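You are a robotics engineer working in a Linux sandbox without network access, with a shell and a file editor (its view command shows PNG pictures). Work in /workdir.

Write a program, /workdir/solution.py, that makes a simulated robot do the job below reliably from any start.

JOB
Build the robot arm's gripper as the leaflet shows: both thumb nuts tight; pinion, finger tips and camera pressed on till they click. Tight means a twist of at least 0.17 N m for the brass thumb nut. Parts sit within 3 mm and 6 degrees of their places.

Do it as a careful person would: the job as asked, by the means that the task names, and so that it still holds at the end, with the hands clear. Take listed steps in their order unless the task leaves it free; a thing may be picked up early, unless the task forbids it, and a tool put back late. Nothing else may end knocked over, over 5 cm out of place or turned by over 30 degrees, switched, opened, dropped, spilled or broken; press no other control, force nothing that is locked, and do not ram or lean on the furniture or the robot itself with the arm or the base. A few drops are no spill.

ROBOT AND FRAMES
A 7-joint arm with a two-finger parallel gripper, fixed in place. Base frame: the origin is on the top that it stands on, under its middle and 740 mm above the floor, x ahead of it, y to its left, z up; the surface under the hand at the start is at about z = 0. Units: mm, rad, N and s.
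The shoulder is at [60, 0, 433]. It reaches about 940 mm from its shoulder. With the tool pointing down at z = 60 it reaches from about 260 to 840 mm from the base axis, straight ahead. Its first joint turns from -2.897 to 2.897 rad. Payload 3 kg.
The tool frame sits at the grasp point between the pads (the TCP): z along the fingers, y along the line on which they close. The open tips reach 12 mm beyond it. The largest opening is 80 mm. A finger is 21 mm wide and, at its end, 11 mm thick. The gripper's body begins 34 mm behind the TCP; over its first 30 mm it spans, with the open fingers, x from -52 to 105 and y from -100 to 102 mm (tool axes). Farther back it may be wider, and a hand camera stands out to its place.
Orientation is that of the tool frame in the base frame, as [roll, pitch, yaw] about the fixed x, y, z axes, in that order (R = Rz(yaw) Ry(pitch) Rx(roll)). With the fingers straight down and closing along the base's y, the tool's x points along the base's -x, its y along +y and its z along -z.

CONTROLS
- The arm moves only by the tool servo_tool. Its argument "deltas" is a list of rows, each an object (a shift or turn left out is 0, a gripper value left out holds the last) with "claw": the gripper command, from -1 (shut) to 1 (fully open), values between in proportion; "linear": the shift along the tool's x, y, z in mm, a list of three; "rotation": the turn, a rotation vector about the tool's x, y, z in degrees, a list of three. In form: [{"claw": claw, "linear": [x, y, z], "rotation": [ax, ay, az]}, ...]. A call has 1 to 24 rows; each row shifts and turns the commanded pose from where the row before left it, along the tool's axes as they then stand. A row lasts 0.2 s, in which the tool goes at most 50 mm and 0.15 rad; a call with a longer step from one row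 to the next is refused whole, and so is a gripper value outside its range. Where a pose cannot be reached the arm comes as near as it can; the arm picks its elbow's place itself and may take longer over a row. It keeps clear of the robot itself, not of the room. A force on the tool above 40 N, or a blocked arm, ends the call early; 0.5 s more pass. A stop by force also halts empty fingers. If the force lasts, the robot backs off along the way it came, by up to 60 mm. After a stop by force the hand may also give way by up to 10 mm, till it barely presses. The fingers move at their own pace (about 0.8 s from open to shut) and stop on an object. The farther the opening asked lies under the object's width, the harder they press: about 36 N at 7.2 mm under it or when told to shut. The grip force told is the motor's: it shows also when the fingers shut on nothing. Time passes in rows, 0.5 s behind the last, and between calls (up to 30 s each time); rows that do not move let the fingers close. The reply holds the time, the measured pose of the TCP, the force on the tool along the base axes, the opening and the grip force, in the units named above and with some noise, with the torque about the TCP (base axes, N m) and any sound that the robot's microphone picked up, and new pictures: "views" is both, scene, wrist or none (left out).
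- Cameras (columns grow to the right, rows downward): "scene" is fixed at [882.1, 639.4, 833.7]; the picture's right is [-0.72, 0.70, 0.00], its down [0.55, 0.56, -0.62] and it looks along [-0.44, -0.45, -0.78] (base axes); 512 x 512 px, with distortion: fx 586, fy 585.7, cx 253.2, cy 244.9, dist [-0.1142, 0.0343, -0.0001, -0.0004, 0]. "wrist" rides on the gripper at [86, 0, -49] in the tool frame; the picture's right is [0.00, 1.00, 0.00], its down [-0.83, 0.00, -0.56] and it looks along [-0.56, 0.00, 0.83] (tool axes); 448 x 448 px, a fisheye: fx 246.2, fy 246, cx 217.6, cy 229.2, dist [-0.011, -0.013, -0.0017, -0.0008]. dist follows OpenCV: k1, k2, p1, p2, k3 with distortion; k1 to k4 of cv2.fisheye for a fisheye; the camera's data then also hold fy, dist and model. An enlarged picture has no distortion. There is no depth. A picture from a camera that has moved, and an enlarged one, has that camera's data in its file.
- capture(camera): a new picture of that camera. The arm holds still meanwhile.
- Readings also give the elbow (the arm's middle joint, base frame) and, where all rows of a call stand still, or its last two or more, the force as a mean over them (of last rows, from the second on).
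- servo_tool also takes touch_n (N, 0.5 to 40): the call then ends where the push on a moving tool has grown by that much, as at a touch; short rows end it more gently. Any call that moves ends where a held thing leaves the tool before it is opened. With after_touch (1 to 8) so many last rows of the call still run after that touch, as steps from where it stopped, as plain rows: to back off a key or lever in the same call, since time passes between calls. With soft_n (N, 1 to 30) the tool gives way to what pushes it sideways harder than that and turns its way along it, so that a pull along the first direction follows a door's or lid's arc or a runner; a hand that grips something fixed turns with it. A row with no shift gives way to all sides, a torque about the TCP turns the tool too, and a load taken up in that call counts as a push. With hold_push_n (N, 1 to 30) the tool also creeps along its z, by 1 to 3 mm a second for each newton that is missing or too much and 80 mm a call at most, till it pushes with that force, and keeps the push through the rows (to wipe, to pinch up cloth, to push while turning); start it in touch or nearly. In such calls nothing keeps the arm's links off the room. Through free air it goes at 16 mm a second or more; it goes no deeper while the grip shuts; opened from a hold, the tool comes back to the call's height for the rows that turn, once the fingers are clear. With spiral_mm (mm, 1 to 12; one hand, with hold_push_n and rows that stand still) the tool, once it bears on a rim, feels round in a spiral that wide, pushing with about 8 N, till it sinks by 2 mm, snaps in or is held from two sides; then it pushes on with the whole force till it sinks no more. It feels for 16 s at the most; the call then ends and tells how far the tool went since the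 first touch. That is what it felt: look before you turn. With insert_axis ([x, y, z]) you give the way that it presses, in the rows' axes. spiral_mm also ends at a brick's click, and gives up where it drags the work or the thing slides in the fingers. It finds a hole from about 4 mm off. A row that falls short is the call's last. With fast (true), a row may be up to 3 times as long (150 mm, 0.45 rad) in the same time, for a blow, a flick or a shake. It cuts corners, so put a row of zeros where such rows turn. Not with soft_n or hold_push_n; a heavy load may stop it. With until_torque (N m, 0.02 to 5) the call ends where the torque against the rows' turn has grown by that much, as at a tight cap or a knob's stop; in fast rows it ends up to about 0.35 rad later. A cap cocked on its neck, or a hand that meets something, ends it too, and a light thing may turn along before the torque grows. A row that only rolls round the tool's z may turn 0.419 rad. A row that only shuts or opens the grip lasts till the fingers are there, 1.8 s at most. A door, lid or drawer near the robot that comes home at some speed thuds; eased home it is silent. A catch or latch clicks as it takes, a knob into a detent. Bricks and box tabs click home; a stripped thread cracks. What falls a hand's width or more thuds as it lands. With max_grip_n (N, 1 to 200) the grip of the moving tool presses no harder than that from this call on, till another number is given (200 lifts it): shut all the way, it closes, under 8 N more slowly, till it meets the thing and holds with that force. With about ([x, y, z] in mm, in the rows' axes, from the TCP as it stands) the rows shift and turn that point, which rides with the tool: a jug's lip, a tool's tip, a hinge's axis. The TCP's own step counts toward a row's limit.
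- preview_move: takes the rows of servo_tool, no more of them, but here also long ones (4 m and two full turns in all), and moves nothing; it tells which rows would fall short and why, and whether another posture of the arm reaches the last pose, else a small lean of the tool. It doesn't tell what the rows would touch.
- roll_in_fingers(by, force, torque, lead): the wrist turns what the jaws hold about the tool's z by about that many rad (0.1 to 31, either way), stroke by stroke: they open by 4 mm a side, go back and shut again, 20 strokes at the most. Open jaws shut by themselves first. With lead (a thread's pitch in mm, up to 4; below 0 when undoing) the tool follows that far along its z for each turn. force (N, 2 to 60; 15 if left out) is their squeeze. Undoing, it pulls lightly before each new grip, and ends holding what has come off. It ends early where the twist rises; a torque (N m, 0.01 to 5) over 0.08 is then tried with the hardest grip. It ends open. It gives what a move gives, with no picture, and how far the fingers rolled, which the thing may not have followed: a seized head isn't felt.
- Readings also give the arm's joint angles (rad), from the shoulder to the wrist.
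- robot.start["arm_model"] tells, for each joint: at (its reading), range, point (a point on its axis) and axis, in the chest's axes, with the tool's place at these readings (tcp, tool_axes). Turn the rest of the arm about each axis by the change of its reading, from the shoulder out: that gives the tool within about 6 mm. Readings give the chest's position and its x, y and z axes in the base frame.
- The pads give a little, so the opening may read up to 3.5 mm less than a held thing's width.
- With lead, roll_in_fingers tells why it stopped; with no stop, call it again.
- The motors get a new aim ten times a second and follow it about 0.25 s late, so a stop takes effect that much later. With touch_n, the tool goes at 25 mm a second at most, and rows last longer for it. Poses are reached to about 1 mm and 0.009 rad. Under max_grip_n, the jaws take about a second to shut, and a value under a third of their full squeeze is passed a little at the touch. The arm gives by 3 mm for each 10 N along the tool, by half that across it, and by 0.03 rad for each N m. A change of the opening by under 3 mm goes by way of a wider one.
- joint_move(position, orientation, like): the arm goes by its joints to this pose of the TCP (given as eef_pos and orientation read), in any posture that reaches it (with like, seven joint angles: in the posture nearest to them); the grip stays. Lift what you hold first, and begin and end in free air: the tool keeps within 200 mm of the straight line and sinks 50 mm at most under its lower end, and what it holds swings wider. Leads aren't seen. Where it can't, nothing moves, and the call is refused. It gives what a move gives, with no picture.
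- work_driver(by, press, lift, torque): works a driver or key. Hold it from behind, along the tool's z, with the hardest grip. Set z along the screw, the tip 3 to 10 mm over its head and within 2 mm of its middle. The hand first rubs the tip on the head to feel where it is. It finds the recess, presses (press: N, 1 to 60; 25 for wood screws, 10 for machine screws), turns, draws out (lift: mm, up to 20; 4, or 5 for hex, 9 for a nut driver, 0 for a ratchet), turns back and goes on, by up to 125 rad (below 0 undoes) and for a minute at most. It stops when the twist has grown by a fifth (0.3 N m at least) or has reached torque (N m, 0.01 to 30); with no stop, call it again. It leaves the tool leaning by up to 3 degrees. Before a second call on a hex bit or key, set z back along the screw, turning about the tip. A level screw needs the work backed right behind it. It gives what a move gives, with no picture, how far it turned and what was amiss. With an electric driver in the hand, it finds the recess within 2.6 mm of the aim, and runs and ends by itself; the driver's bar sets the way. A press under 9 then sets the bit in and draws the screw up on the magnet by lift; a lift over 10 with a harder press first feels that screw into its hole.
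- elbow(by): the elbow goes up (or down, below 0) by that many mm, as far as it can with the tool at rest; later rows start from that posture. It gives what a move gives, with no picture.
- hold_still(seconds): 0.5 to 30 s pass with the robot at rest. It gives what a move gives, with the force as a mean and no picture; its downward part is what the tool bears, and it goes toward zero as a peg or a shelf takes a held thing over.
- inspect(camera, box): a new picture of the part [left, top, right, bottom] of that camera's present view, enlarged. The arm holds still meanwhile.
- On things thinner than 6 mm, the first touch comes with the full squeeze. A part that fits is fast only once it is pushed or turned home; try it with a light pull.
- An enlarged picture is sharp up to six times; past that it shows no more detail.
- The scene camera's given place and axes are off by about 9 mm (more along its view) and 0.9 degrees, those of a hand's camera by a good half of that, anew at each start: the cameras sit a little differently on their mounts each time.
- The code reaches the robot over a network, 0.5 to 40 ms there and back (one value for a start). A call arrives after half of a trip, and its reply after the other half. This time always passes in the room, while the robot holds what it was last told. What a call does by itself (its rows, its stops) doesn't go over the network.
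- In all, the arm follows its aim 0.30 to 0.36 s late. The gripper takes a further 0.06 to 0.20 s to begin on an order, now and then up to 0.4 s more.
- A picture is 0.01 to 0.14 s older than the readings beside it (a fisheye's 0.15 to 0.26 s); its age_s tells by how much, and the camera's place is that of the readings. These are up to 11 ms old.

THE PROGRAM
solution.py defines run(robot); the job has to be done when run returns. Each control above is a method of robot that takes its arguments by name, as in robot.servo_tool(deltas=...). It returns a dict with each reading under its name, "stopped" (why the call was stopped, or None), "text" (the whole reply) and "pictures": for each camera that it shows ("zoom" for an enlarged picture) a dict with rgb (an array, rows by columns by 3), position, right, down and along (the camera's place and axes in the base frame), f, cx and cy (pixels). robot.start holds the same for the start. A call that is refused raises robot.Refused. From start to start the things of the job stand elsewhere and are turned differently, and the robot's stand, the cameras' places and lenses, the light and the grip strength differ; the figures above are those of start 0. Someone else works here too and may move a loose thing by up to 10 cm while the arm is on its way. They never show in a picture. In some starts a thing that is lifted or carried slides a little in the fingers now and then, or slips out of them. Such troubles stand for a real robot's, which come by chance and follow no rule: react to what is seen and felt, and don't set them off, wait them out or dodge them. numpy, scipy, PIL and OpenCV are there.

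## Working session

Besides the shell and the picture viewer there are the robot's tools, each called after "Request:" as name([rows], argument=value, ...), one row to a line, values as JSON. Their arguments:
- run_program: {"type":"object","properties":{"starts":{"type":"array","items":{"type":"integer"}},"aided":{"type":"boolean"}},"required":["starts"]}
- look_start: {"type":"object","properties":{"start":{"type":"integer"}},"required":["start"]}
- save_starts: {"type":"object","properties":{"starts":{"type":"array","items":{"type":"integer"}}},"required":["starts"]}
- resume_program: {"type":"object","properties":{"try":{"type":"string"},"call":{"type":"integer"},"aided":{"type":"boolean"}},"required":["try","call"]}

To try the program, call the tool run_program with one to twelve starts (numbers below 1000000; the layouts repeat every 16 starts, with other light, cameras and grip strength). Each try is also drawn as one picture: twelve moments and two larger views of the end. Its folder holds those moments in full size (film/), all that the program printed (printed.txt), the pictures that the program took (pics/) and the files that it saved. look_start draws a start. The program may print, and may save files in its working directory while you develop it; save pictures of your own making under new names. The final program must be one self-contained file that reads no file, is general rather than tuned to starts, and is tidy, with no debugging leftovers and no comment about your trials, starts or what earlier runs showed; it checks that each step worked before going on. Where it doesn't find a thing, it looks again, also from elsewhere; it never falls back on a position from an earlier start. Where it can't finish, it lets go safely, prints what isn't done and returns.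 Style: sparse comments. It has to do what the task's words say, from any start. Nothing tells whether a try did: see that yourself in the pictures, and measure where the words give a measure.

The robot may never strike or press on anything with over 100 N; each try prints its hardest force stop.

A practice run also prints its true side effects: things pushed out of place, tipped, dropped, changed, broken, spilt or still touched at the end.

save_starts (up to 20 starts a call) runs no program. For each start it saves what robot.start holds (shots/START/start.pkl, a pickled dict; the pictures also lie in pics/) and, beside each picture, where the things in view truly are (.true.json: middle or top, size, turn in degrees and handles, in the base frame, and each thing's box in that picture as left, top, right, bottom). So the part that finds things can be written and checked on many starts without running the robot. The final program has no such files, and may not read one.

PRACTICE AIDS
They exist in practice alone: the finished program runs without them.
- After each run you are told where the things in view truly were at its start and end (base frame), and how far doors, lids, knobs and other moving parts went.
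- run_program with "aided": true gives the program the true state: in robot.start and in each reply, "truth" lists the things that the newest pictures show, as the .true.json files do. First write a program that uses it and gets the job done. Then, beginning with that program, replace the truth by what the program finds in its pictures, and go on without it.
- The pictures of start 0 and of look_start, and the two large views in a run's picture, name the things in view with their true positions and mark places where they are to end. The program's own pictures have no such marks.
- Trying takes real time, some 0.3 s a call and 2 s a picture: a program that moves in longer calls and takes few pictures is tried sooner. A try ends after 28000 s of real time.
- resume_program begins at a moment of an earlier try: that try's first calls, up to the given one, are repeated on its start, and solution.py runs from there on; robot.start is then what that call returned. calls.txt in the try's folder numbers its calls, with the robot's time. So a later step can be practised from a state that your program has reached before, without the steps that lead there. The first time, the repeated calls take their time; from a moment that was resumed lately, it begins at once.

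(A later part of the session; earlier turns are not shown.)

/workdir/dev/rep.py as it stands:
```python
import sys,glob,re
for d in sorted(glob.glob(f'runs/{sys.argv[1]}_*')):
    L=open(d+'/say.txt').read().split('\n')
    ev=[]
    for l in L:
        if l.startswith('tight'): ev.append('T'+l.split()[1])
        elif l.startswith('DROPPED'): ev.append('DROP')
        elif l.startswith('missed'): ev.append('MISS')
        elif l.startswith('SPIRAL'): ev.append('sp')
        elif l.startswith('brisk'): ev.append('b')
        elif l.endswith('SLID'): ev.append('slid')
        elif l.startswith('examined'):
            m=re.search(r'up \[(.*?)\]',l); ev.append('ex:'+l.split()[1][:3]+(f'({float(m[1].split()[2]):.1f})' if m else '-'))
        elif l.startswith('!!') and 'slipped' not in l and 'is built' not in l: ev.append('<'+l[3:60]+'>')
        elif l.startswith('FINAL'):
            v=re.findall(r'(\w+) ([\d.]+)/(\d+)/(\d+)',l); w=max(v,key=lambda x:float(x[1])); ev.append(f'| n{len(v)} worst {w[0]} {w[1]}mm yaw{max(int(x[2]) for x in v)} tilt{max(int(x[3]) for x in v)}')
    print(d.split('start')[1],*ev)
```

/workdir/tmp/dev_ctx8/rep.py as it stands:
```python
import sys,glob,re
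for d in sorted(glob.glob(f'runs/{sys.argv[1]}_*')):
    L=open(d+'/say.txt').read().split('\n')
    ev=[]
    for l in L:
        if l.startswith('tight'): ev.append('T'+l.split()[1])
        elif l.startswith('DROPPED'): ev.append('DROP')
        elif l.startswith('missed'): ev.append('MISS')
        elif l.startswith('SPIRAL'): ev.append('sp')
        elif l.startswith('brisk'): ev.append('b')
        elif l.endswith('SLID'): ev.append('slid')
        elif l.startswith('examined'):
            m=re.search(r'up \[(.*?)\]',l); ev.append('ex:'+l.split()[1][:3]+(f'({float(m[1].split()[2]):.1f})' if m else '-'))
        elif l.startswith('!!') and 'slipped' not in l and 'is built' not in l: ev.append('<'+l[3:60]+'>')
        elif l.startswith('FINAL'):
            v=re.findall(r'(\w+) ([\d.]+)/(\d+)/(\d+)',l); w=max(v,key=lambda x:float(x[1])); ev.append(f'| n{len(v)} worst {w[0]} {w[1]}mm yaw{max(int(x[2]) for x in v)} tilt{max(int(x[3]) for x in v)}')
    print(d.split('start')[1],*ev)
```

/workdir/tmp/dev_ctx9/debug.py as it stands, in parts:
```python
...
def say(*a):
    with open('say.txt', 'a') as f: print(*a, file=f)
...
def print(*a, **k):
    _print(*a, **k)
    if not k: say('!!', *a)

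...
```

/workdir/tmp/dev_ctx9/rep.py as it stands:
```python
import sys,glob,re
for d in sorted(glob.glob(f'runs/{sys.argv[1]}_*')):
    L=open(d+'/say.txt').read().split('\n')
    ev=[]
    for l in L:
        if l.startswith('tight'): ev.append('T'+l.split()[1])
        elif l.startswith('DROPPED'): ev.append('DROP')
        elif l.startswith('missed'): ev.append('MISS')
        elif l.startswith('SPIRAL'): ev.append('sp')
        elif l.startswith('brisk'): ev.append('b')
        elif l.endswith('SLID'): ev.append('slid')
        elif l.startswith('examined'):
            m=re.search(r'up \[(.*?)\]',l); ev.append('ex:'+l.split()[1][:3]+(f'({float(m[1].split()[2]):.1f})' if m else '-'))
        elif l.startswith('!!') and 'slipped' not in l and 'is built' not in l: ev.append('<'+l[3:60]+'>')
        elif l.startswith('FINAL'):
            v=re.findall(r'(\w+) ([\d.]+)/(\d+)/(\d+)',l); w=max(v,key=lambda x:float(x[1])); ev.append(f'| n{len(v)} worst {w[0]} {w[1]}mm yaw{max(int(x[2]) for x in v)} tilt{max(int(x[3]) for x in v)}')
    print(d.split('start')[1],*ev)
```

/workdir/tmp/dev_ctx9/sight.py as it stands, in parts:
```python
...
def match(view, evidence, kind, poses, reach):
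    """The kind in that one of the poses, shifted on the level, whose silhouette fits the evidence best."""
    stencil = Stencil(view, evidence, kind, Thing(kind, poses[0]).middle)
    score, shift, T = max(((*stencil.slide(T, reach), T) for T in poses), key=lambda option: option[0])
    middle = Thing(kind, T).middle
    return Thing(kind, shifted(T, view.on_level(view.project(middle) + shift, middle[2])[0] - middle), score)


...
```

Request:
run_program(starts=[117,121,122,123,124,125,126,127,128,129,130,131], aided=true)

```text
start 117: the program ran to its end; ended at 1072 s after 653 calls; force stops 0; side effects: none; picture: runs/052_start117/film.png
truly, at the start (base frame, mm): black gripper servo middle [480.0, 297.0, 23.0], turned -89.0 degrees; blue toothed jaw middle [381.0, 258.0, 29.0], turned 139.0 degrees; blue toothed jaw middle [564.0, 278.0, 29.0], turned 14.0 degrees; grey bridge plate middle [144.0, 135.0, 8.0], turned -63.0 degrees; orange pinion middle [628.0, 133.0, 6.0], turned 75.0 degrees; red finger tip middle [237.0, 263.0, 12.0], turned 4.0 degrees; red finger tip middle [454.0, 212.0, 12.0], turned -34.0 degrees; brass thumb nut middle [329.0, 181.0, 7.0], turned 13.0 degrees; brass thumb nut middle [283.0, 241.0, 7.0], turned 122.0 degrees; green camera middle [288.0, -53.0, 14.0], turned 113.0 degrees
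truly, at the end (base frame, mm): black gripper servo middle [440.0, 140.0, 30.0], turned -179.0 degrees; blue toothed jaw middle [453.0, 151.0, 63.0], turned 0.0 degrees; blue toothed jaw middle [449.0, 128.0, 63.0], turned 180.0 degrees; grey bridge plate middle [450.0, 140.0, 67.0], turned 180.0 degrees; red finger tip middle [488.0, 140.0, 90.0], turned 0.0 degrees; red finger tip middle [413.0, 140.0, 90.0], turned 0.0 degrees; brass thumb nut middle [450.0, 94.0, 71.0], turned 156.0 degrees; brass thumb nut middle [450.0, 186.0, 71.0], turned -88.0 degrees; green camera middle [500.0, 188.0, 48.0], turned -90.0 degrees; leaflet middle [544.0, -160.0, 133.0], turned -173.0 degrees
Bridge plate: the bridge slipped out of the fingers.
Bridge plate: the bridge slipped out of the fingers.
Finger tip 1: the tip slipped out of the fingers.
The gripper is built.

start 121: the program ran to its end; ended at 768 s after 468 calls; force stops 0; side effects: none; picture: runs/052_start121/film.png
truly, at the start (base frame, mm): black gripper servo middle [728.0, 74.0, 23.0], turned 68.0 degrees; blue toothed jaw middle [534.0, 269.0, 29.0], turned -67.0 degrees; blue toothed jaw middle [830.0, 207.0, 29.0], turned -86.0 degrees; grey bridge plate middle [375.0, 219.0, 8.0], turned -73.0 degrees; orange pinion middle [606.0, 79.0, 6.0], turned 164.0 degrees; red finger tip middle [597.0, 252.0, 12.0], turned 180.0 degrees; red finger tip middle [645.0, 143.0, 12.0], turned -64.0 degrees; brass thumb nut middle [417.0, 26.0, 7.0], turned 20.0 degrees; brass thumb nut middle [287.0, 310.0, 7.0], turned 165.0 degrees; green camera middle [440.0, 287.0, 14.0], turned -112.0 degrees; leaflet middle [543.0, -173.0, 133.0], turned -167.0 degrees
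truly, at the end (base frame, mm): black gripper servo middle [490.0, 140.0, 30.0], turned 179.0 degrees; blue toothed jaw middle [502.0, 152.0, 63.0], turned 0.0 degrees; blue toothed jaw middle [497.0, 128.0, 63.0], turned 180.0 degrees; grey bridge plate middle [501.0, 140.0, 67.0], turned 180.0 degrees; red finger tip middle [462.0, 140.0, 90.0], turned 180.0 degrees; red finger tip middle [537.0, 140.0, 90.0], turned 180.0 degrees; brass thumb nut middle [500.0, 186.0, 71.0], turned 158.0 degrees; brass thumb nut middle [500.0, 94.0, 71.0], turned 144.0 degrees; green camera middle [550.0, 188.0, 48.0], turned -90.0 degrees; leaflet middle [543.0, -173.0, 133.0], turned -167.0 degrees
The gripper is built.

start 122: the program ran to its end; ended at 917 s after 553 calls; force stops 0; side effects: none; picture: runs/052_start122/film.png
truly, at the start (base frame, mm): black gripper servo middle [656.0, 285.0, 23.0], turned -122.0 degrees; blue toothed jaw middle [405.0, 114.0, 29.0], turned 103.0 degrees; blue toothed jaw middle [733.0, 24.0, 29.0], turned -4.0 degrees; grey bridge plate middle [183.0, 137.0, 8.0], turned -37.0 degrees; orange pinion middle [679.0, 143.0, 6.0], turned 177.0 degrees; red finger tip middle [176.0, 234.0, 12.0], turned 119.0 degrees; red finger tip middle [441.0, 226.0, 12.0], turned -59.0 degrees; brass thumb nut middle [381.0, 284.0, 7.0], turned 41.0 degrees; brass thumb nut middle [352.0, 226.0, 7.0], turned -136.0 degrees; green camera middle [447.0, -17.0, 14.0], turned -62.0 degrees; leaflet middle [424.0, -156.0, 133.0], turned 177.0 degrees
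truly, at the end (base frame, mm): black gripper servo middle [490.0, 140.0, 30.0], turned 179.0 degrees; blue toothed jaw middle [503.0, 151.0, 63.0], turned 0.0 degrees; blue toothed jaw middle [498.0, 129.0, 63.0], turned -180.0 degrees; grey bridge plate middle [499.0, 140.0, 67.0], turned -180.0 degrees; red finger tip middle [462.0, 140.0, 90.0], turned 0.0 degrees; red finger tip middle [538.0, 140.0, 90.0], turned 0.0 degrees; brass thumb nut middle [500.0, 94.0, 71.0], turned 26.0 degrees; brass thumb nut middle [500.0, 186.0, 71.0], turned -129.0 degrees; green camera middle [550.0, 188.0, 48.0], turned 90.0 degrees; leaflet middle [424.0, -156.0, 133.0], turned 177.0 degrees
The gripper is built.

start 123: the program ran to its end; ended at 2313 s after 1221 calls; force stops 0; side effects: none; picture: runs/052_start123/film.png
truly, at the start (base frame, mm): black gripper servo middle [645.0, 110.0, 23.0], turned 141.0 degrees; blue toothed jaw middle [739.0, 322.0, 29.0], turned -18.0 degrees; blue toothed jaw middle [767.0, 103.0, 29.0], turned -28.0 degrees; grey bridge plate middle [185.0, 82.0, 8.0], turned -156.0 degrees; orange pinion middle [596.0, 340.0, 6.0], turned -16.0 degrees; red finger tip middle [340.0, 260.0, 12.0], turned 160.0 degrees; red finger tip middle [652.0, 190.0, 12.0], turned -48.0 degrees; brass thumb nut middle [242.0, 269.0, 7.0], turned 152.0 degrees; brass thumb nut middle [498.0, 303.0, 7.0], turned 77.0 degrees; green camera middle [387.0, 220.0, 14.0], turned 8.0 degrees; leaflet middle [527.0, -67.0, 133.0], turned -180.0 degrees
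truly, at the end (base frame, mm): black gripper servo middle [490.0, 190.0, 30.0], turned -179.0 degrees; blue toothed jaw middle [501.0, 178.0, 63.0], turned 180.0 degrees; blue toothed jaw middle [498.0, 201.0, 63.0], turned 0.0 degrees; grey bridge plate middle [501.0, 189.0, 67.0], turned 180.0 degrees; orange pinion middle [500.0, 190.0, 52.0], turned 15.0 degrees; red finger tip middle [340.0, 260.0, 12.0], turned 160.0 degrees; red finger tip middle [533.0, 190.0, 90.0], turned 0.0 degrees; brass thumb nut middle [500.0, 144.0, 71.0], turned 149.0 degrees; brass thumb nut middle [500.0, 236.0, 71.0], turned 125.0 degrees; green camera middle [387.0, 220.0, 14.0], turned 8.0 degrees; leaflet middle [527.0, -67.0, 133.0], turned -180.0 degrees
Finger tip 1: it does not go in.
Finger tip 1: it is not seen in its place.
Finger tip 1: it is not seen in its place.
Finger tip 1: it is not seen in its place.
Finger tip 1: it is not seen in its place.
Finger tip 1: it does not go in.
Finger tip 1: it is not seen in its place.
Finger tip 1: it does not go in.
Finger tip 1: it does not go in.
Finger tip 1: it is not seen in its place.
Finger tip 1: it does not go in.
Finger tip 1: it is not seen in its place.
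Finger tip 1: it is not seen in its place.
Finger tip 1: it is not seen in its place.
Stopped: the finger tip 1 could not be fitted.
Not fitted: finger tip 1, finger tip 2, camera.

start 124: the program ran to its end; ended at 898 s after 527 calls; force stops 0; side effects: none; picture: runs/052_start124/film.png
truly, at the start (base frame, mm): black gripper servo middle [640.0, 121.0, 23.0], turned -155.0 degrees; blue toothed jaw middle [747.0, 57.0, 29.0], turned 104.0 degrees; blue toothed jaw middle [758.0, 261.0, 29.0], turned -56.0 degrees; grey bridge plate middle [153.0, 122.0, 8.0], turned -85.0 degrees; orange pinion middle [579.0, 278.0, 6.0], turned 165.0 degrees; red finger tip middle [370.0, 154.0, 12.0], turned 142.0 degrees; red finger tip middle [432.0, 42.0, 12.0], turned -172.0 degrees; brass thumb nut middle [332.0, 201.0, 7.0], turned -17.0 degrees; brass thumb nut middle [347.0, 45.0, 7.0], turned -63.0 degrees; green camera middle [380.0, 237.0, 14.0], turned -140.0 degrees; leaflet middle [515.0, -139.0, 133.0], turned -179.0 degrees
truly, at the end (base frame, mm): black gripper servo middle [490.0, 140.0, 30.0], turned -179.0 degrees; blue toothed jaw middle [498.0, 129.0, 63.0], turned 180.0 degrees; blue toothed jaw middle [502.0, 151.0, 63.0], turned 1.0 degrees; grey bridge plate middle [500.0, 140.0, 67.0], turned -180.0 degrees; red finger tip middle [463.0, 140.0, 90.0], turned 180.0 degrees; red finger tip middle [538.0, 140.0, 90.0], turned -180.0 degrees; brass thumb nut middle [500.0, 186.0, 71.0], turned 141.0 degrees; brass thumb nut middle [500.0, 94.0, 71.0], turned 106.0 degrees; green camera middle [550.0, 188.0, 48.0], turned 180.0 degrees; leaflet middle [515.0, -139.0, 133.0], turned -179.0 degrees
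Thumb nut 2: the nut slipped out of the fingers.
The gripper is built.

start 125: the program ran to its end; ended at 994 s after 605 calls; force stops 0; side effects: none; picture: runs/052_start125/film.png
truly, at the start (base frame, mm): black gripper servo middle [477.0, -414.0, 23.0], turned 38.0 degrees; blue toothed jaw middle [220.0, -247.0, 29.0], turned -174.0 degrees; blue toothed jaw middle [252.0, -40.0, 29.0], turned 70.0 degrees; grey bridge plate middle [668.0, -409.0, 8.0], turned 19.0 degrees; orange pinion middle [286.0, -112.0, 6.0], turned -63.0 degrees; red finger tip middle [352.0, -377.0, 12.0], turned -16.0 degrees; red finger tip middle [477.0, -485.0, 12.0], turned -82.0 degrees; brass thumb nut middle [416.0, -161.0, 7.0], turned 143.0 degrees; brass thumb nut middle [666.0, -516.0, 7.0], turned 144.0 degrees; green camera middle [530.0, -281.0, 14.0], turned -156.0 degrees; leaflet middle [557.0, -65.0, 133.0], turned -50.0 degrees
truly, at the end (base frame, mm): black gripper servo middle [403.0, -319.0, 30.0], turned -46.0 degrees; blue toothed jaw middle [386.0, -317.0, 63.0], turned 135.0 degrees; blue toothed jaw middle [406.0, -305.0, 63.0], turned -45.0 degrees; grey bridge plate middle [396.0, -312.0, 67.0], turned -45.0 degrees; red finger tip middle [369.0, -284.0, 90.0], turned -45.0 degrees; red finger tip middle [424.0, -338.0, 90.0], turned -45.0 degrees; brass thumb nut middle [363.0, -344.0, 71.0], turned 177.0 degrees; brass thumb nut middle [428.0, -279.0, 71.0], turned 98.0 degrees; green camera middle [327.0, -310.0, 48.0], turned 45.0 degrees; leaflet middle [557.0, -65.0, 133.0], turned -50.0 degrees
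Thumb nut 1: the nut slipped out of the fingers.
The gripper is built.

start 126: the program ran to its end; ended at 1046 s after 614 calls; force stops 0; side effects: none; picture: runs/052_start126/film.png
truly, at the start (base frame, mm): black gripper servo middle [636.0, 317.0, 23.0], turned -13.0 degrees; blue toothed jaw middle [735.0, 84.0, 29.0], turned -24.0 degrees; blue toothed jaw middle [467.0, 290.0, 29.0], turned -26.0 degrees; grey bridge plate middle [158.0, 179.0, 8.0], turned -145.0 degrees; orange pinion middle [753.0, 214.0, 6.0], turned 113.0 degrees; red finger tip middle [251.0, 347.0, 12.0], turned 43.0 degrees; red finger tip middle [228.0, 270.0, 12.0], turned 170.0 degrees; brass thumb nut middle [379.0, 90.0, 7.0], turned 125.0 degrees; brass thumb nut middle [316.0, 280.0, 7.0], turned 146.0 degrees; green camera middle [313.0, 164.0, 14.0], turned 159.0 degrees; leaflet middle [563.0, -111.0, 133.0], turned 174.0 degrees
truly, at the end (base frame, mm): black gripper servo middle [490.0, 190.0, 30.0], turned 180.0 degrees; blue toothed jaw middle [498.0, 178.0, 63.0], turned -180.0 degrees; blue toothed jaw middle [503.0, 201.0, 63.0], turned 0.0 degrees; grey bridge plate middle [501.0, 190.0, 67.0], turned 180.0 degrees; red finger tip middle [538.0, 190.0, 90.0], turned 0.0 degrees; red finger tip middle [462.0, 190.0, 90.0], turned 180.0 degrees; brass thumb nut middle [500.0, 236.0, 71.0], turned -159.0 degrees; brass thumb nut middle [500.0, 144.0, 71.0], turned 124.0 degrees; green camera middle [550.0, 238.0, 48.0], turned -180.0 degrees; leaflet middle [563.0, -111.0, 133.0], turned 174.0 degrees
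Jaw 2: the jaw slipped out of the fingers.
Finger tip 1: the tip slipped out of the fingers.
The gripper is built.

start 127: the program ran to its end; ended at 1146 s after 713 calls; force stops 0; side effects: none; picture: runs/052_start127/film.png
truly, at the start (base frame, mm): black gripper servo middle [100.0, 371.0, 23.0], turned 63.0 degrees; blue toothed jaw middle [402.0, 749.0, 29.0], turned 179.0 degrees; blue toothed jaw middle [536.0, 661.0, 29.0], turned -165.0 degrees; grey bridge plate middle [221.0, 303.0, 8.0], turned -83.0 degrees; orange pinion middle [307.0, 581.0, 6.0], turned 71.0 degrees; red finger tip middle [337.0, 399.0, 12.0], turned 131.0 degrees; red finger tip middle [261.0, 131.0, 12.0], turned -31.0 degrees; brass thumb nut middle [-48.0, 295.0, 7.0], turned 63.0 degrees; brass thumb nut middle [29.0, 337.0, 7.0], turned -124.0 degrees; green camera middle [123.0, 267.0, 14.0], turned -8.0 degrees; leaflet middle [529.0, 298.0, 133.0], turned -144.0 degrees
truly, at the end (base frame, mm): black gripper servo middle [247.0, 446.0, 30.0], turned -136.0 degrees; blue toothed jaw middle [249.0, 463.0, 63.0], turned 46.0 degrees; blue toothed jaw middle [260.0, 442.0, 63.0], turned -135.0 degrees; grey bridge plate middle [255.0, 452.0, 67.0], turned -135.0 degrees; red finger tip middle [282.0, 480.0, 90.0], turned -136.0 degrees; red finger tip middle [227.0, 425.0, 90.0], turned 45.0 degrees; brass thumb nut middle [287.0, 420.0, 71.0], turned -166.0 degrees; brass thumb nut middle [222.0, 485.0, 71.0], turned -144.0 degrees; green camera middle [151.0, 508.0, 9.0], turned -8.0 degrees; leaflet middle [529.0, 298.0, 133.0], turned -144.0 degrees
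Thumb nut 1: the nut slipped out of the fingers.
Camera: the camera slipped out of the fingers.
Camera: the hand cannot get at the camera.
Camera: the hand cannot get at the camera.
Camera: the hand cannot get at the camera.
Stopped: no loose camera was found.
Not fitted: camera.

start 128: the program ran to its end; ended at 896 s after 541 calls; force stops 0; side effects: none; picture: runs/052_start128/film.png
truly, at the start (base frame, mm): black gripper servo middle [559.0, 328.0, 23.0], turned 78.0 degrees; blue toothed jaw middle [782.0, 256.0, 29.0], turned 73.0 degrees; blue toothed jaw middle [328.0, 145.0, 29.0], turned 17.0 degrees; grey bridge plate middle [145.0, 198.0, 8.0], turned -3.0 degrees; orange pinion middle [502.0, 74.0, 6.0], turned -92.0 degrees; red finger tip middle [355.0, 291.0, 12.0], turned -165.0 degrees; red finger tip middle [402.0, 183.0, 12.0], turned 26.0 degrees; brass thumb nut middle [579.0, 264.0, 7.0], turned -120.0 degrees; brass thumb nut middle [372.0, 337.0, 7.0], turned 147.0 degrees; green camera middle [438.0, 314.0, 14.0], turned -22.0 degrees
truly, at the end (base frame, mm): black gripper servo middle [490.0, 190.0, 30.0], turned 180.0 degrees; blue toothed jaw middle [498.0, 178.0, 63.0], turned -180.0 degrees; blue toothed jaw middle [502.0, 202.0, 63.0], turned 0.0 degrees; grey bridge plate middle [500.0, 190.0, 67.0], turned 0.0 degrees; red finger tip middle [538.0, 190.0, 90.0], turned -180.0 degrees; red finger tip middle [463.0, 190.0, 90.0], turned 0.0 degrees; brass thumb nut middle [500.0, 144.0, 71.0], turned 13.0 degrees; brass thumb nut middle [500.0, 236.0, 71.0], turned -72.0 degrees; green camera middle [550.0, 238.0, 48.0], turned -90.0 degrees; leaflet middle [388.0, -107.0, 133.0], turned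 180.0 degrees
The gripper is built.

start 129: the program ran to its end; ended at 933 s after 545 calls; force stops 0; side effects: none; picture: runs/052_start129/film.png
truly, at the start (base frame, mm): black gripper servo middle [629.0, 198.0, 23.0], turned -66.0 degrees; blue toothed jaw middle [624.0, 276.0, 29.0], turned -165.0 degrees; blue toothed jaw middle [525.0, 61.0, 29.0], turned 50.0 degrees; grey bridge plate middle [372.0, 101.0, 8.0], turned 71.0 degrees; orange pinion middle [322.0, 245.0, 6.0], turned -60.0 degrees; red finger tip middle [235.0, 109.0, 12.0], turned 112.0 degrees; red finger tip middle [340.0, 344.0, 12.0], turned -149.0 degrees; brass thumb nut middle [544.0, 228.0, 8.0], turned 107.0 degrees; brass thumb nut middle [399.0, 275.0, 7.0], turned -107.0 degrees; green camera middle [250.0, 218.0, 14.0], turned 18.0 degrees; leaflet middle [434.0, -116.0, 133.0], turned 177.0 degrees
truly, at the end (base frame, mm): black gripper servo middle [440.0, 190.0, 30.0], turned -180.0 degrees; blue toothed jaw middle [453.0, 201.0, 63.0], turned 0.0 degrees; blue toothed jaw middle [448.0, 178.0, 63.0], turned -180.0 degrees; grey bridge plate middle [450.0, 190.0, 67.0], turned 0.0 degrees; red finger tip middle [488.0, 190.0, 90.0], turned -180.0 degrees; red finger tip middle [412.0, 190.0, 90.0], turned -180.0 degrees; brass thumb nut middle [450.0, 144.0, 71.0], turned -76.0 degrees; brass thumb nut middle [450.0, 236.0, 71.0], turned 124.0 degrees; green camera middle [500.0, 238.0, 48.0], turned -89.0 degrees; leaflet middle [434.0, -116.0, 133.0], turned 177.0 degrees
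Jaw 1: the jaw is not where it was seen.
The gripper is built.

start 130: the program ran to its end; ended at 1266 s after 712 calls; force stops 0; side effects: none; picture: runs/052_start130/film.png
truly, at the start (base frame, mm): black gripper servo middle [275.0, 6.0, 23.0], turned -16.0 degrees; blue toothed jaw middle [424.0, 48.0, 29.0], turned -73.0 degrees; blue toothed jaw middle [501.0, 116.0, 29.0], turned -42.0 degrees; grey bridge plate middle [548.0, 506.0, 8.0], turned 74.0 degrees; orange pinion middle [561.0, 226.0, 6.0], turned 172.0 degrees; red finger tip middle [552.0, 155.0, 12.0], turned 26.0 degrees; red finger tip middle [649.0, 411.0, 12.0], turned 97.0 degrees; brass thumb nut middle [625.0, 272.0, 7.0], turned -178.0 degrees; brass thumb nut middle [310.0, 318.0, 7.0], turned -21.0 degrees; green camera middle [581.0, 291.0, 14.0], turned -131.0 degrees
truly, at the end (base frame, mm): black gripper servo middle [460.0, 262.0, 30.0], turned 45.0 degrees; blue toothed jaw middle [459.0, 245.0, 63.0], turned -135.0 degrees; blue toothed jaw middle [446.0, 264.0, 63.0], turned 45.0 degrees; grey bridge plate middle [453.0, 254.0, 67.0], turned 45.0 degrees; red finger tip middle [479.0, 281.0, 90.0], turned 45.0 degrees; red finger tip middle [426.0, 228.0, 90.0], turned 45.0 degrees; brass thumb nut middle [485.0, 222.0, 71.0], turned -34.0 degrees; brass thumb nut middle [420.0, 287.0, 71.0], turned 13.0 degrees; green camera middle [451.0, 185.0, 48.0], turned 135.0 degrees; leaflet middle [223.0, 470.0, 133.0], turned 41.0 degrees
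Jaw 1: the jaw slipped out of the fingers.
Jaw 1: the jaw is not where it was seen.
Jaw 1: the fingers did not close on the jaw.
Jaw 1: the fingers did not close on the jaw.
Jaw 1: the fingers did not close on the jaw.
Jaw 1: the fingers did not close on the jaw.
The gripper is built.

start 131: the program ran to its end; ended at 974 s after 586 calls; force stops 0; side effects: none; picture: runs/052_start131/film.png
truly, at the start (base frame, mm): black gripper servo middle [493.0, -200.0, 23.0], turned -26.0 degrees; blue toothed jaw middle [673.0, -553.0, 29.0], turned 127.0 degrees; blue toothed jaw middle [476.0, -452.0, 29.0], turned 86.0 degrees; grey bridge plate middle [237.0, -139.0, 8.0], turned 120.0 degrees; orange pinion middle [645.0, -401.0, 6.0], turned -179.0 degrees; red finger tip middle [497.0, -366.0, 12.0], turned 46.0 degrees; red finger tip middle [255.0, 31.0, 12.0], turned -39.0 degrees; brass thumb nut middle [395.0, -184.0, 8.0], turned 153.0 degrees; brass thumb nut middle [327.0, -143.0, 7.0], turned 84.0 degrees; green camera middle [435.0, -74.0, 14.0], turned -35.0 degrees
truly, at the end (base frame, mm): black gripper servo middle [410.0, -283.0, 30.0], turned 136.0 degrees; blue toothed jaw middle [408.0, -296.0, 63.0], turned 135.0 degrees; blue toothed jaw middle [427.0, -284.0, 63.0], turned -45.0 degrees; grey bridge plate middle [418.0, -290.0, 67.0], turned 135.0 degrees; red finger tip middle [444.0, -317.0, 90.0], turned -46.0 degrees; red finger tip middle [391.0, -263.0, 90.0], turned -45.0 degrees; brass thumb nut middle [385.0, -322.0, 71.0], turned -28.0 degrees; brass thumb nut middle [450.0, -257.0, 71.0], turned -152.0 degrees; green camera middle [487.0, -291.0, 48.0], turned -45.0 degrees; leaflet middle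 [214.0, -469.0, 133.0], turned 132.0 degrees
Pinion: the pinion slipped out of the fingers.
Thumb nut 1: the nut is not where it was seen.
The gripper is built.
```

```bash
cd /workdir; python3 dev/rep.py 052; awk '/== jaw 1/{p=1} p' runs/052_start123/say.txt | cut -c1-190 | grep -v stroke | head -90
```

```text
117 slid DROP ex:bri(1.0) DROP ex:bri(1.0) ex:bri(1.0) T0.230 T0.253 DROP ex:tip- ex:tip(1.0) sp ex:tip(1.0) slid | n10 worst jaw 1.7mm yaw1 tilt0
121 T0.253 T0.263 | n10 worst tip 1.1mm yaw1 tilt0
122 slid T0.250 T0.247 | n10 worst bri 1.1mm yaw1 tilt0
123 slid sp sp slid T0.257 T0.260 sp sp sp <Finger tip 1: it does not go in.> ex:tip(1.0) sp sp sp ex:tip(1.0) <Finger tip 1: it is not seen in its place.> ex:tip(1.0) sp ex:tip(1.0) <Finger tip 1: it is not seen in its place.> ex:tip(1.0) sp sp ex:tip(1.0) <Finger tip 1: it is not seen in its place.> ex:tip(1.0) sp sp sp ex:tip(1.0) <Finger tip 1: it is not seen in its place.> ex:tip(1.0) sp sp sp <Finger tip 1: it does not go in.> ex:tip(1.0) sp sp ex:tip(1.0) <Finger tip 1: it is not seen in its place.> ex:tip(1.0) sp sp sp <Finger tip 1: it does not go in.> ex:tip(1.0) slid sp sp sp <Finger tip 1: it does not go in.> ex:tip(1.0) sp sp ex:tip(1.0) <Finger tip 1: it is not seen in its place.> ex:tip(1.0) sp sp sp <Finger tip 1: it does not go in.> ex:tip(1.0) sp sp ex:tip(1.0) <Finger tip 1: it is not seen in its place.> ex:tip(1.0) sp ex:tip(1.0) <Finger tip 1: it is not seen in its place.> ex:tip(1.0) sp ex:tip(1.0) <Finger tip 1: it is not seen in its place.> <Stopped: the finger tip 1 could not be fitted.> <Not fitted: finger tip 1, finger tip 2, camera.>
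124 slid T0.300 DROP ex:nut(1.0) T0.267 slid b | n10 worst nut 1.0mm yaw1 tilt0
125 slid DROP ex:nut(1.0) T0.297 ex:nut(1.0) ex:nut(1.0) T0.260 slid | n10 worst tip 1.2mm yaw1 tilt0
126 DROP ex:jaw(0.8) ex:jaw(1.0) T0.243 T0.277 DROP ex:tip- ex:tip(1.0) ex:tip(1.0) slid | n10 worst nut 1.0mm yaw0 tilt0
127 DROP ex:nut(1.0) T0.267 ex:nut(1.0) ex:nut(1.0) T0.243 DROP ex:cam- ex:cam(0.0) <Camera: the hand cannot get at the camera.> ex:cam(0.0) <Camera: the hand cannot get at the camera.> ex:cam(-0.0) <Camera: the hand cannot get at the camera.> ex:cam- <Stopped: no loose camera was found.> <Not fitted: camera.>
128 T0.250 T0.260 | n10 worst nut 1.2mm yaw0 tilt0
129 <Jaw 1: the jaw is not where it was seen.> T0.240 T0.237 | n10 worst pin 0.7mm yaw1 tilt0
130 DROP ex:jaw- ex:jaw(1.0) <Jaw 1: the jaw is not where it was seen.> ex:jaw(0.8) MISS <Jaw 1: the fingers did not close on the jaw.> ex:jaw(0.8) MISS <Jaw 1: the fingers did not close on the jaw.> ex:jaw(0.8) MISS <Jaw 1: the fingers did not close on the jaw.> ex:jaw(0.8) MISS <Jaw 1: the fingers did not close on the jaw.> ex:jaw(0.8) ex:jaw(1.0) ex:jaw(0.8) ex:jaw(0.8) ex:jaw(1.0) T0.270 T0.250 | n10 worst nut 1.0mm yaw0 tilt0
131 DROP ex:pin- <Thumb nut 1: the nut is not where it was seen.> T0.230 T0.273 slid | n10 worst nut 1.2mm yaw1 tilt0
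== jaw 1 114.3
located jaw [767.8 103.4] -28 0.81 0.93
close [-0.2 -0.3] -0.002 1.0
down 133.7 [ 293.4 -113.6   38.8] F [ 0.1 -0.2  0.4] w 23.8
held [ 0.1  0.  -0.3] [0.1 0.1 0. ] 0.88 w 8.6 10.0 ('true', array([-0.1, -0.5, -0.5]), 0)
slide [ 0.  -0.   6.1] [0.    0.002 0.   ] 6.2 0.92 0.45 ('true', array([ 6.3, -0.1, 12.9]), 29) SLID
in 149.9 [ 34.8  -0.3 102.3] F [-0.4  0.   1.9] w 8.6 stopped in row 3: the force on the tool changed by
pressed, left 23.1 151.8 [ 35.2  -0.  102.2] F [-0.4 -0.5  4.2] w 8.6
SPIRAL, left 1.2 160.2 [36.3  1.1 80.3] F [-0.2  0.4  6.3] w 8.5 stopped in row 6: it sank and bears again, or is h
seated [-3.1 -0.4] -0.002 0.9 [(array([-0.1, 12.1, 63.5]), 0.0, 0)]
== jaw 2 166.3
located jaw [738.9 321.3] -18 0.79 0.89
close [0.1 0.4] 0.0 0.99
down 181.0 [269.2 109.5  39.1] F [-0.9 -0.4  0.1] w 29.7
held [-0.2  0.  -0.2] [ 0.3  0.1 -0. ] 0.99 w 14.7 16.0 ('true', array([-0.2, -0.5, -0.6]), 0)
slide [0. 0. 0.] [ 0. -0.  0.] 0.0 0.99 1.0 ('true', array([0.6, 0.1, 0.2]), 0) 
in 202.9 [-37.2  -0.5  96.2] F [-0.4  0.1  1.1] w 14.7 stopped in row 4: the force on the tool changed by
pressed, left 22.8 204.8 [-36.9  -0.6  95.9] F [-1.  -0.4  3.8] w 14.7
SPIRAL, left -0.1 208.4 [-35.6  -0.5  73. ] F [ 0.4 -0.   3.6] w 14.7 stopped in row 6: it sank and bears again, or is h
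seated [ 2.3 -0.2] 0.006 0.97 [(array([ -0.1, -11.9,  63.5]), -180.0, 0)]
== bridge plate 214.4
located bridge [184.6  82.1] 24 0.89 0.97
shift bridge ((0, 0, 7), 0.88, 0, 0)
close [-0.4  0.3] 0.005 0.89
down 234.8 [-310.5 -105.6   23.7] F [-0.1  0.8 -0.3] w 42.1
set down 245.9 [-374.4  141.3   23.6] F [ 0.2 -0.2  0.8] w 26.6 stopped in row 13: the force on the tool changed b
located bridge [125.2 325.3] 81 0.83 0.93
close [-0.3  0. ] -0.002 0.89
down 268.6 [-375.1  135.1   18.8] F [ 0.1 -0.2  0.1] w 41.8
held [ 0.3  0.  -0.8] [-0. -0. -0.] 1.0 w 26.7 28.0 ('true', array([-0.3,  0. , -0. ]), 0)
slide [ 0.1 -0.   3.2] [0.    0.001 0.   ] 3.2 1.0 0.73 ('true', array([-0.1, -0.3,  3.7]), 0) SLID
in 282.9 [-0.2 -0.2 80.6] F [-0.3  0.   0.2] w 26.7 stopped in row 8: the force on the tool changed by
pressed, left -0.4 284.8 [ 0.2  0.2 80.5] F [-0.2  0.   4.4] w 26.7
seated [0.6 0.4] -0.005 0.49 [(array([ 0.9,  0.1, 67.5]), 180.0, 0)]
== thumb nut 1 290.4
located nut [498.7 302.4] 0 0.93 1.0
close [-0.3 -0.1] -0.002 0.93
down 304.1 [ -1.8 112.3  16. ] F [-0.9  0.9  0.7] w 32.7
held [0.1 0.  0.1] [-0.4  0.1  0. ] 0.91 w 23.1 24.3 ('true', array([0. , 0.2, 0. ]), 0)
slide [0. 0. 0.] [ 0. -0.  0.] 0.0 0.92 0.78 ('true', array([-0.8,  0.2, -0.6]), 0) 
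in 319.3 [ 0.3 45.9 85.1] F [0.7 0.5 0.7] w 23.1 stopped in row 5: the force on the tool changed by
pressed, left 6.5 321.2 [ 0.3 45.9 85.1] F [-1.6 -0.8  4.5] w 23.1
tight 0.257 25.2 [0.11, 0.07, 0.03, 0.1, 0.17, 0.16, 0.19, 0.28, 0.3] 478.3 [-0.1 46.  78.4] F [ 0.7 -0.2 -0.1] w 23.6
seated [-0.3  0. ] -0.019 0.85 [(array([-0.1, 46.1, 71.5]), 124.0, 0)]
== thumb nut 2 482.8
located nut [242.8 269.2] 7 0.92 1.0
close [-0.5  0.1] -0.002 0.86
down 500.4 [-258.    79.4   15.2] F [ 0.3  0.3 -0.2] w 38.3
held [ 0.2  0.  -0.4] [ 0.1 -0.  -0. ] 0.87 w 23.5 24.3 ('true', array([-0.2,  0.3,  0. ]), 1)
slide [0. 0. 0.] [0. 0. 0.] 0.0 0.91 0.82 ('true', array([-0.5, -0.2,  0. ]), 1) 
in 516.3 [ -0.2 -46.   84.5] F [ 0.  -1.1 -0.4] w 23.5 stopped in row 5: the force on the tool changed by
pressed, left 6.4 518.2 [ -0.2 -46.   84.5] F [-1.3 -0.3  4.6] w 23.5
tight 0.260 28.4 [0.2, 0.18, 0.22, 0.24, 0.2, 0.26, 0.14, 0.25, 0.26, 0.14, 0.14, 0.1, 0.09, 0.04, 0.16, 0.21, 0.28, 0.29] 682.4 [  0.3 -46.2  78.1] F [ 0.1 -0.3 -0.3] w 23.8
seated [-0.2 -0.2] -0.004 0.91 [(array([ -0.1, -45.9,  71.5]), 148.0, 0)]
== finger tip 1 687.1
located tip [652.2 190.7] 132 0.9 1.0
close [ 0.  -0.6] 0.007 0.94
down 699.7 [152.2   0.2  19.7] F [-0.2  0.1 -0.6] w 33.6
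held [-0.   0.   0.1] [ 0.6  0.  -0. ] 1.0 w 19.4 20.0 ('true', array([-0.1,  0.3, -0.4]), 0)
slide [-0.  0. -0.] [ 0. -0.  0.] 0.0 1.0 1.0 ('true', array([-0.9,  0.5,  0.4]), 0) 
in 714.7 [ 38.7  -0.3 110.2] F [ 0.5 -0.3  0.3] w 19.4 stopped in row 4: the force on the tool changed by
pressed, left 12.3 716.6 [ 39.2   0.2 110. ] F [-0.4 -1.3  4.6] w 19.4
SPIRAL, left 11.8 733.5 [ 39.7  -0.3 109.5] F [-0.3 -1.2  8. ] w 19.4
pressed 10, left 11.9 736.6 [ 40.    0.4 109.6] F [-0.6 -0.6  9.7] w 19.4
slide [-0. -0. -0.] [ 0. -0.  0.] 0.0 1.0 0.98 ('true', array([-0.7,  0.6, -0.4]), 0) 
in 747.6 [ 38.2  -0.1 110.1] F [ 0.3 -0.3  0.1] w 19.4 stopped in row 4: the force on the tool changed by
pressed, left 12.0 749.5 [ 38.6  -1.  109.7] F [-0.4 -0.8  4.3] w 19.4
SPIRAL, left 11.9 766.4 [ 39.7  -0.1 109.6] F [-0.2 -0.5  8. ] w 19.4
pressed 10, left 11.7 769.5 [ 41.7  -1.  109.4] F [-2.  -0.3  9.8] w 19.4
slide [-0. -0. -0.] [ 0. -0.  0.] 0.0 1.0 0.95 ('true', array([-0.5, -0.2, -0.4]), 0) 
in 777.9 [ 38.1  -0.4 110.2] F [-0.5 -0.1  1.1] w 19.4 stopped in row 4: the force on the tool changed by
pressed, left 12.3 779.8 [ 38.2  -0.  110. ] F [-0.1 -1.3  4.4] w 19.4
SPIRAL, left 11.9 796.6 [ 38.8   0.2 109.6] F [-0.3 -1.   8. ] w 19.4
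pressed 10, left 11.7 799.8 [ 39.7  -0.8 109.4] F [-1.3  0.4  9.7] w 19.4
!! Finger tip 1: it does not go in.
set down 810.1 [ 75.5 134.8  19.3] F [-0.2 -0.8 -0.1] w 19.4 stopped in row 13: the force on the tool changed b
examined tip [575.  324.6  11.6] up [0. 0. 1.] low -0.0 0.86 3 [('tip', [575.0, 325.0, 12.0], 28.0, 0)]
close [-0.1 -0. ] 0.026 0.87
down 846.7 [ 75.2 134.4  19.2] F [ 1.   0.3 -0.1] w 34.0
held [ 0.1  0.  -0.4] [ 0.6 -0.  -0. ] 1.0 w 19.2 20.0 ('true', array([ 0.3, -0.1, -0.3]), 0)
slide [-0. -0. -0.] [ 0. -0.  0.] 0.0 1.0 1.0 ('true', array([ 0.2,  0.2, -0. ]), 0) 
in 857.5 [ 38.6  -0.3 109.8] F [-0.5 -0.6  0.2] w 19.2 stopped in row 4: the force on the tool changed by
pressed, left 12.4 859.4 [ 39.2   0.1 109.6] F [-0.6 -1.3  4.7] w 19.2
SPIRAL, left 12.0 876.3 [ 39.7   2.1 109.2] F [-0.1 -1.2  8.1] w 19.2
pressed 10, left 12.0 879.4 [ 40.7   1.2 109.2] F [-1.7  0.2  9.5] w 19.2
slide [-0. -0. -0.] [ 0. -0.  0.] 0.0 1.0 1.0 ('true', array([0.4, 0. , 0.1]), 0) 
in 887.8 [ 38.1  -1.  109.8] F [ 0.2 -0.3  0.6] w 19.2 stopped in row 4: the force on the tool changed by
pressed, left 12.6 889.7 [ 38.6  -0.6 109.8] F [-0.4 -1.3  4.5] w 19.2
SPIRAL, left 11.9 906.6 [ 38.5  -2.8 109.1] F [-0.3 -0.7  7.9] w 19.2
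pressed 10, left 11.9 909.7 [ 37.6  -2.8 109.1] F [ 0.7 -0.   9.7] w 19.2
```

```bash
cd /workdir; cat > tmp/t15.py <<'E'
import re,glob,numpy as np
rows=[]
for f in sorted(glob.glob('runs/0[45]*/say.txt')):
    if int(f[5:8])<44: continue
    step=''
    for l in open(f):
        if l.startswith('=='): step=l.split()[1]
        m=re.match(r"slide \[(.*?)\] \[(.*?)\] ([\d.]+) ([\d.]+) ([\d.]+) \('true', array\(\[(.*?)\]\), (\w+)\)",l)
        if m:
            s=np.array(m[1].split(),float); r=np.array(m[2].split(),float); t=np.array(m[6].split(','),float)
            rows.append((f[5:-8],step,s,r[1],float(m[3]),float(m[4]),float(m[5]),t,m[7]))
print(len(rows))
for r in rows:
    err=np.linalg.norm(r[7]-r[2]*(r[4]>1.2))
    if r[6]<0.62 or r[6]<0.7*r[5] or err>2.2 or (r[8]!='None' and int(r[8])>4): print(r[0],r[1],r[2],r[3],'first',r[5],'now',r[6],'true',r[7],r[8],'err',round(err,1))
E
python3 tmp/t15.py; grep -h -A0 "^seated" runs/0[45]*/say.txt | wc -l;  python3 - <<'E'
import re,glob,numpy as np
out={}
for f in sorted(glob.glob('/workdir/runs/0[45]*/say.txt')):
    if int(f[14:17])<45: continue
    for l in open(f):
        if l.startswith('=='): step=l.split()[1]
        m=re.match(r"seated \[(.*?)\] (\S+) (\S+)",l)
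        if m: out.setdefault(step,[]).append((np.linalg.norm(np.array(m[1].split(),float)),float(m[3])))
for k,v in out.items():
    v=np.array(v); print(k,len(v),np.percentile(v[:,0],[50,90,97,100]).round(1),np.percentile(v[:,1],[0,3,10,50]).round(2))
E
```

```text
859
045_start47 bridge [-0.1 -0.   1.8] -0.006 first 1.0 now 0.67 true [0.3 0.3 2. ] 0 err 0.5
045_start51 thumb [0. 0. 0.] -0.0 first 0.91 now 0.86 true [-0.   0.  -0.7] 9 err 0.7
046_start65 servo [-0.2  0.1  4.2] -0.098 first 0.53 now 0.64 true [ 0.7 -0.1 -0.2] 0 err 4.5
046_start65 servo [ 0.  0. -0.] -0.0 first 0.53 now 0.63 true [ 2.2 -0.4 -3.3] 6 err 4.0
046_start65 servo [ 0.  0. -0.] -0.0 first 0.53 now 0.62 true [ 2.4 -0.6 -4. ] 6 err 4.7
046_start69 bridge [-0. -0. -0.] -0.0 first 1.0 now 0.69 true [ 0.3 -0.3  0.4] 0 err 0.6
046_start71 jaw [ 0.1 -0.   0.4] -0.055 first 0.87 now 0.97 true [-0.1 -0.3  2.6] 3 err 2.2
046_start72 bridge [-0. -0. -0.] 0.0 first 1.0 now 0.39 true [ 0.6 -0.4 -0.4] 0 err 0.8
046_start74 bridge [-0. -0.  0.] -0.0 first 1.0 now 0.65 true [-0.2  0.4 -0.2] 0 err 0.5
046_start75 bridge [-0. -0. -0.] -0.0 first 1.0 now 0.68 true [-0.4 -0.2 -0.3] 0 err 0.5
047_start67 bridge [-0. -0. -0.] -0.0 first 1.0 now 0.67 true [ 0.  -0.4  0.3] 0 err 0.5
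047_start67 thumb [-0.  -0.   1.7] -0.01 first 0.91 now 0.91 true [-0.  -0.3  0.5] 9 err 1.2
047_start73 bridge [-0. -0. -0.] -0.0 first 0.99 now 0.62 true [ 0.8  0.4 -0.3] 0 err 0.9
047_start73 camera [ 0.  0. -0.] 0.0 first 0.77 now 0.58 true [ 0.2  0.3 -0.2] 0 err 0.4
047_start76 bridge [-0. -0. -0.] -0.0 first 1.0 now 0.69 true [-0.1  0.2  0.2] 0 err 0.3
047_start77 bridge [-0.  0. -0.] -0.0 first 1.0 now 0.63 true [ 0.4 -0.4  0.4] 0 err 0.7
047_start78 bridge [-0. -0. -0.] -0.0 first 1.0 now 0.69 true [-0.3  0.3 -0.2] 0 err 0.5
047_start82 bridge [-0.  -0.   3.8] 0.0 first 1.0 now 0.69 true [-0.4  0.6  3.6] 1 err 0.7
047_start82 camera [ 0. -0.  0.] 0.0 first 0.76 now 0.55 true [-1.6 -0.   0.3] 0 err 1.6
047_start83 thumb [ 0. -0.  0.] -0.0 first 0.91 now 0.82 true [ 0.4  0.  -1.1] 9 err 1.2
047_start84 camera [0. 0. 0.] 0.0 first 0.79 now 0.59 true [ 0.3  0.4 -0.4] 0 err 0.6
047_start85 camera [ 0.  0. -0.] 0.0 first 0.78 now 0.6 true [ 0.1  0.3 -0.3] 0 err 0.4
048_start86 bridge [-0. -0. -0.] -0.0 first 1.0 now 0.69 true [-0.   0.2 -0.2] 0 err 0.3
048_start87 jaw [ 0.3 -0.  15. ] 0.025 first 0.99 now 0.93 true [ 2.   0.2 13.5] 1 err 2.3
048_start88 jaw [-0.1 -0.1  1.3] -0.103 first 0.97 now 0.91 true [-1.2 -0.1  4.6] 6 err 3.5
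048_start90 bridge [ 0. -0.  0.] -0.0 first 1.0 now 0.69 true [-0.3  0.3 -0.3] 0 err 0.5
048_start90 camera [-0. -0. -0.] -0.0 first 0.62 now 0.61 true [ 1.3 -0.1 -0.6] 0 err 1.4
048_start93 bridge [-0. -0. -0.] -0.0 first 1.0 now 0.67 true [0.  0.1 0.3] 0 err 0.3
049_start102 bridge [-0. -0. -0.] -0.0 first 1.0 now 0.67 true [ 0.5 -0.4  0.6] 0 err 0.9
049_start103 bridge [-0. -0. -0.] -0.0 first 1.0 now 0.69 true [-1.1  0.2 -0. ] 0 err 1.1
049_start104 bridge [-0.  0. -0.] -0.0 first 1.0 now 0.66 true [ 0.2  0.2 -0.2] 0 err 0.3
049_start106 bridge [-0.  -0.   2.8] -0.003 first 1.0 now 0.63 true [-0.5  0.4  2.8] 0 err 0.6
049_start107 camera [-0.  0. -0.] -0.0 first 0.81 now 0.5 true [-0.8  0.  -0.2] 0 err 0.8
049_start99 thumb [ 0. -0.  0.] -0.0 first 0.9 now 0.88 true [-0.  -0.  -0.1] 9 err 0.1
049_start99 camera [0. 0. 0.] 0.0 first 0.79 now 0.5 true [-0.8  0.1 -0.5] 0 err 0.9
050_start101 pinion [ 0. -0.  0.] 0.0 first 0.97 now 0.11 true [-0.6  0.1 -0.7] 14 err 0.9
050_start101 pinion [ 0.1 -0.  -0.1] -0.092 first 1.0 now 0.8 true [-0.2  0.3 -0.4] 7 err 0.5
050_start101 pinion [-0.2 -0.  -0.8] 0.117 first 0.98 now 0.94 true [-0.6 -0.2 -0.4] 7 err 0.6
050_start101 pinion [ 0.1 -0.   0.1] -0.078 first 0.99 now 0.93 true [0.3 0.3 0.2] 5 err 0.4
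050_start101 pinion [-0.2 -0.  -0.9] 0.134 first 0.97 now 0.8 true [ 0.1 -0.3  0. ] 9 err 1.0
050_start101 pinion [ 0.  -0.1 -3.3] -0.037 first 1.0 now 0.62 true [-0.5  0.6 -1.2] 19 err 2.3
050_start101 pinion [ 0. -0.  0.] -0.0 first 1.0 now 0.59 true [0.1 0.7 2.2] 18 err 2.3
050_start101 pinion [ 0. -0.  0.] 0.0 first 0.99 now 0.16 true [-0.7 -0.1 -0.2] 17 err 0.7
050_start101 pinion [ 0.  -0.  -3.2] -0.037 first 0.99 now 0.51 true [-0.5  0.2 -0.8] 19 err 2.5
050_start101 pinion [ 0. -0. -0.] -0.0 first 0.99 now 0.51 true [-0.3 -0.3  1.8] 17 err 1.8
050_start101 pinion [-0.2 -0.  -2.4] 0.282 first 0.99 now 0.7 true [-0.4 -0.  -1.1] 18 err 1.3
050_start101 pinion [ 0.2 -0.1 -3.8] -0.02 first 0.98 now 0.65 true [-0.8  0.2 -1.4] 19 err 2.6
050_start101 pinion [ 0. -0. -0.] -0.0 first 0.98 now 0.55 true [-0.8  0.2  1.5] 18 err 1.7
050_start102 pinion [0. 0. 0.] 0.0 first 1.0 now 0.07 true [-0.9 -0.3 -9.3] 18 err 9.3
051_start110 bridge [ 0.1 -0.   7.7] 0.014 first 1.0 now 0.69 true [ 0.8 -0.3  7.6] 1 err 0.8
051_start112 bridge [-0. -0. -0.] -0.0 first 1.0 now 0.68 true [ 0.   0.2 -0.5] 0 err 0.5
051_start113 bridge [-0. -0. -0.] -0.0 first 1.0 now 0.65 true [ 0.4  0.1 -0.4] 0 err 0.6
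051_start115 thumb [ 0. -0.  0.] 0.0 first 0.94 now 0.82 true [ 0.8 -0.3 -0.8] 9 err 1.2
052_start121 bridge [-0. -0.  0.] -0.0 first 1.0 now 0.69 true [-0.6  0.1  0.1] 0 err 0.6
052_start122 bridge [-0. -0. -0.] -0.0 first 1.0 now 0.69 true [-0.3  0.4  0.3] 0 err 0.6
052_start122 camera [-0.  0. -0.] 0.0 first 0.79 now 0.58 true [-0.3 -0.2 -0.2] 0 err 0.4
052_start123 jaw [ 0.  -0.   6.1] 0.002 first 0.92 now 0.45 true [ 6.3 -0.1 12.9] 29 err 9.3
052_start125 bridge [-0.1 -0.   2.2] 0.002 first 0.99 now 0.66 true [ 0.2 -0.5  1.7] 0 err 0.8
052_start130 bridge [-0. -0. -0.] -0.0 first 1.0 now 0.66 true [ 0.4 -0.2  0.1] 0 err 0.5
052_start131 thumb [ 0. -0.  0.] -0.0 first 0.87 now 0.85 true [ 0.2 -0.4 -1. ] 11 err 1.1
1651
servo 77 [0.5 1.1 1.7 3.6] [0.59 0.67 0.72 0.78]
pinion 74 [0.4 0.7 0.7 0.8] [0.95 0.96 0.98 0.99]
jaw 148 [0.7 1.2 1.5 3.1] [0.64 0.66 0.71 0.9 ]
bridge 73 [0.6 1.  1.2 1.3] [0.47 0.49 0.52 0.58]
thumb 146 [0.3 0.6 0.6 0.8] [0.74 0.8  0.83 0.89]
finger 153 [0.7 1.4 4.7 5.6] [0.79 0.8  0.89 1.  ]
camera 70 [0.5 0.7 0.8 1. ] [0.76 0.78 0.79 0.81]
```

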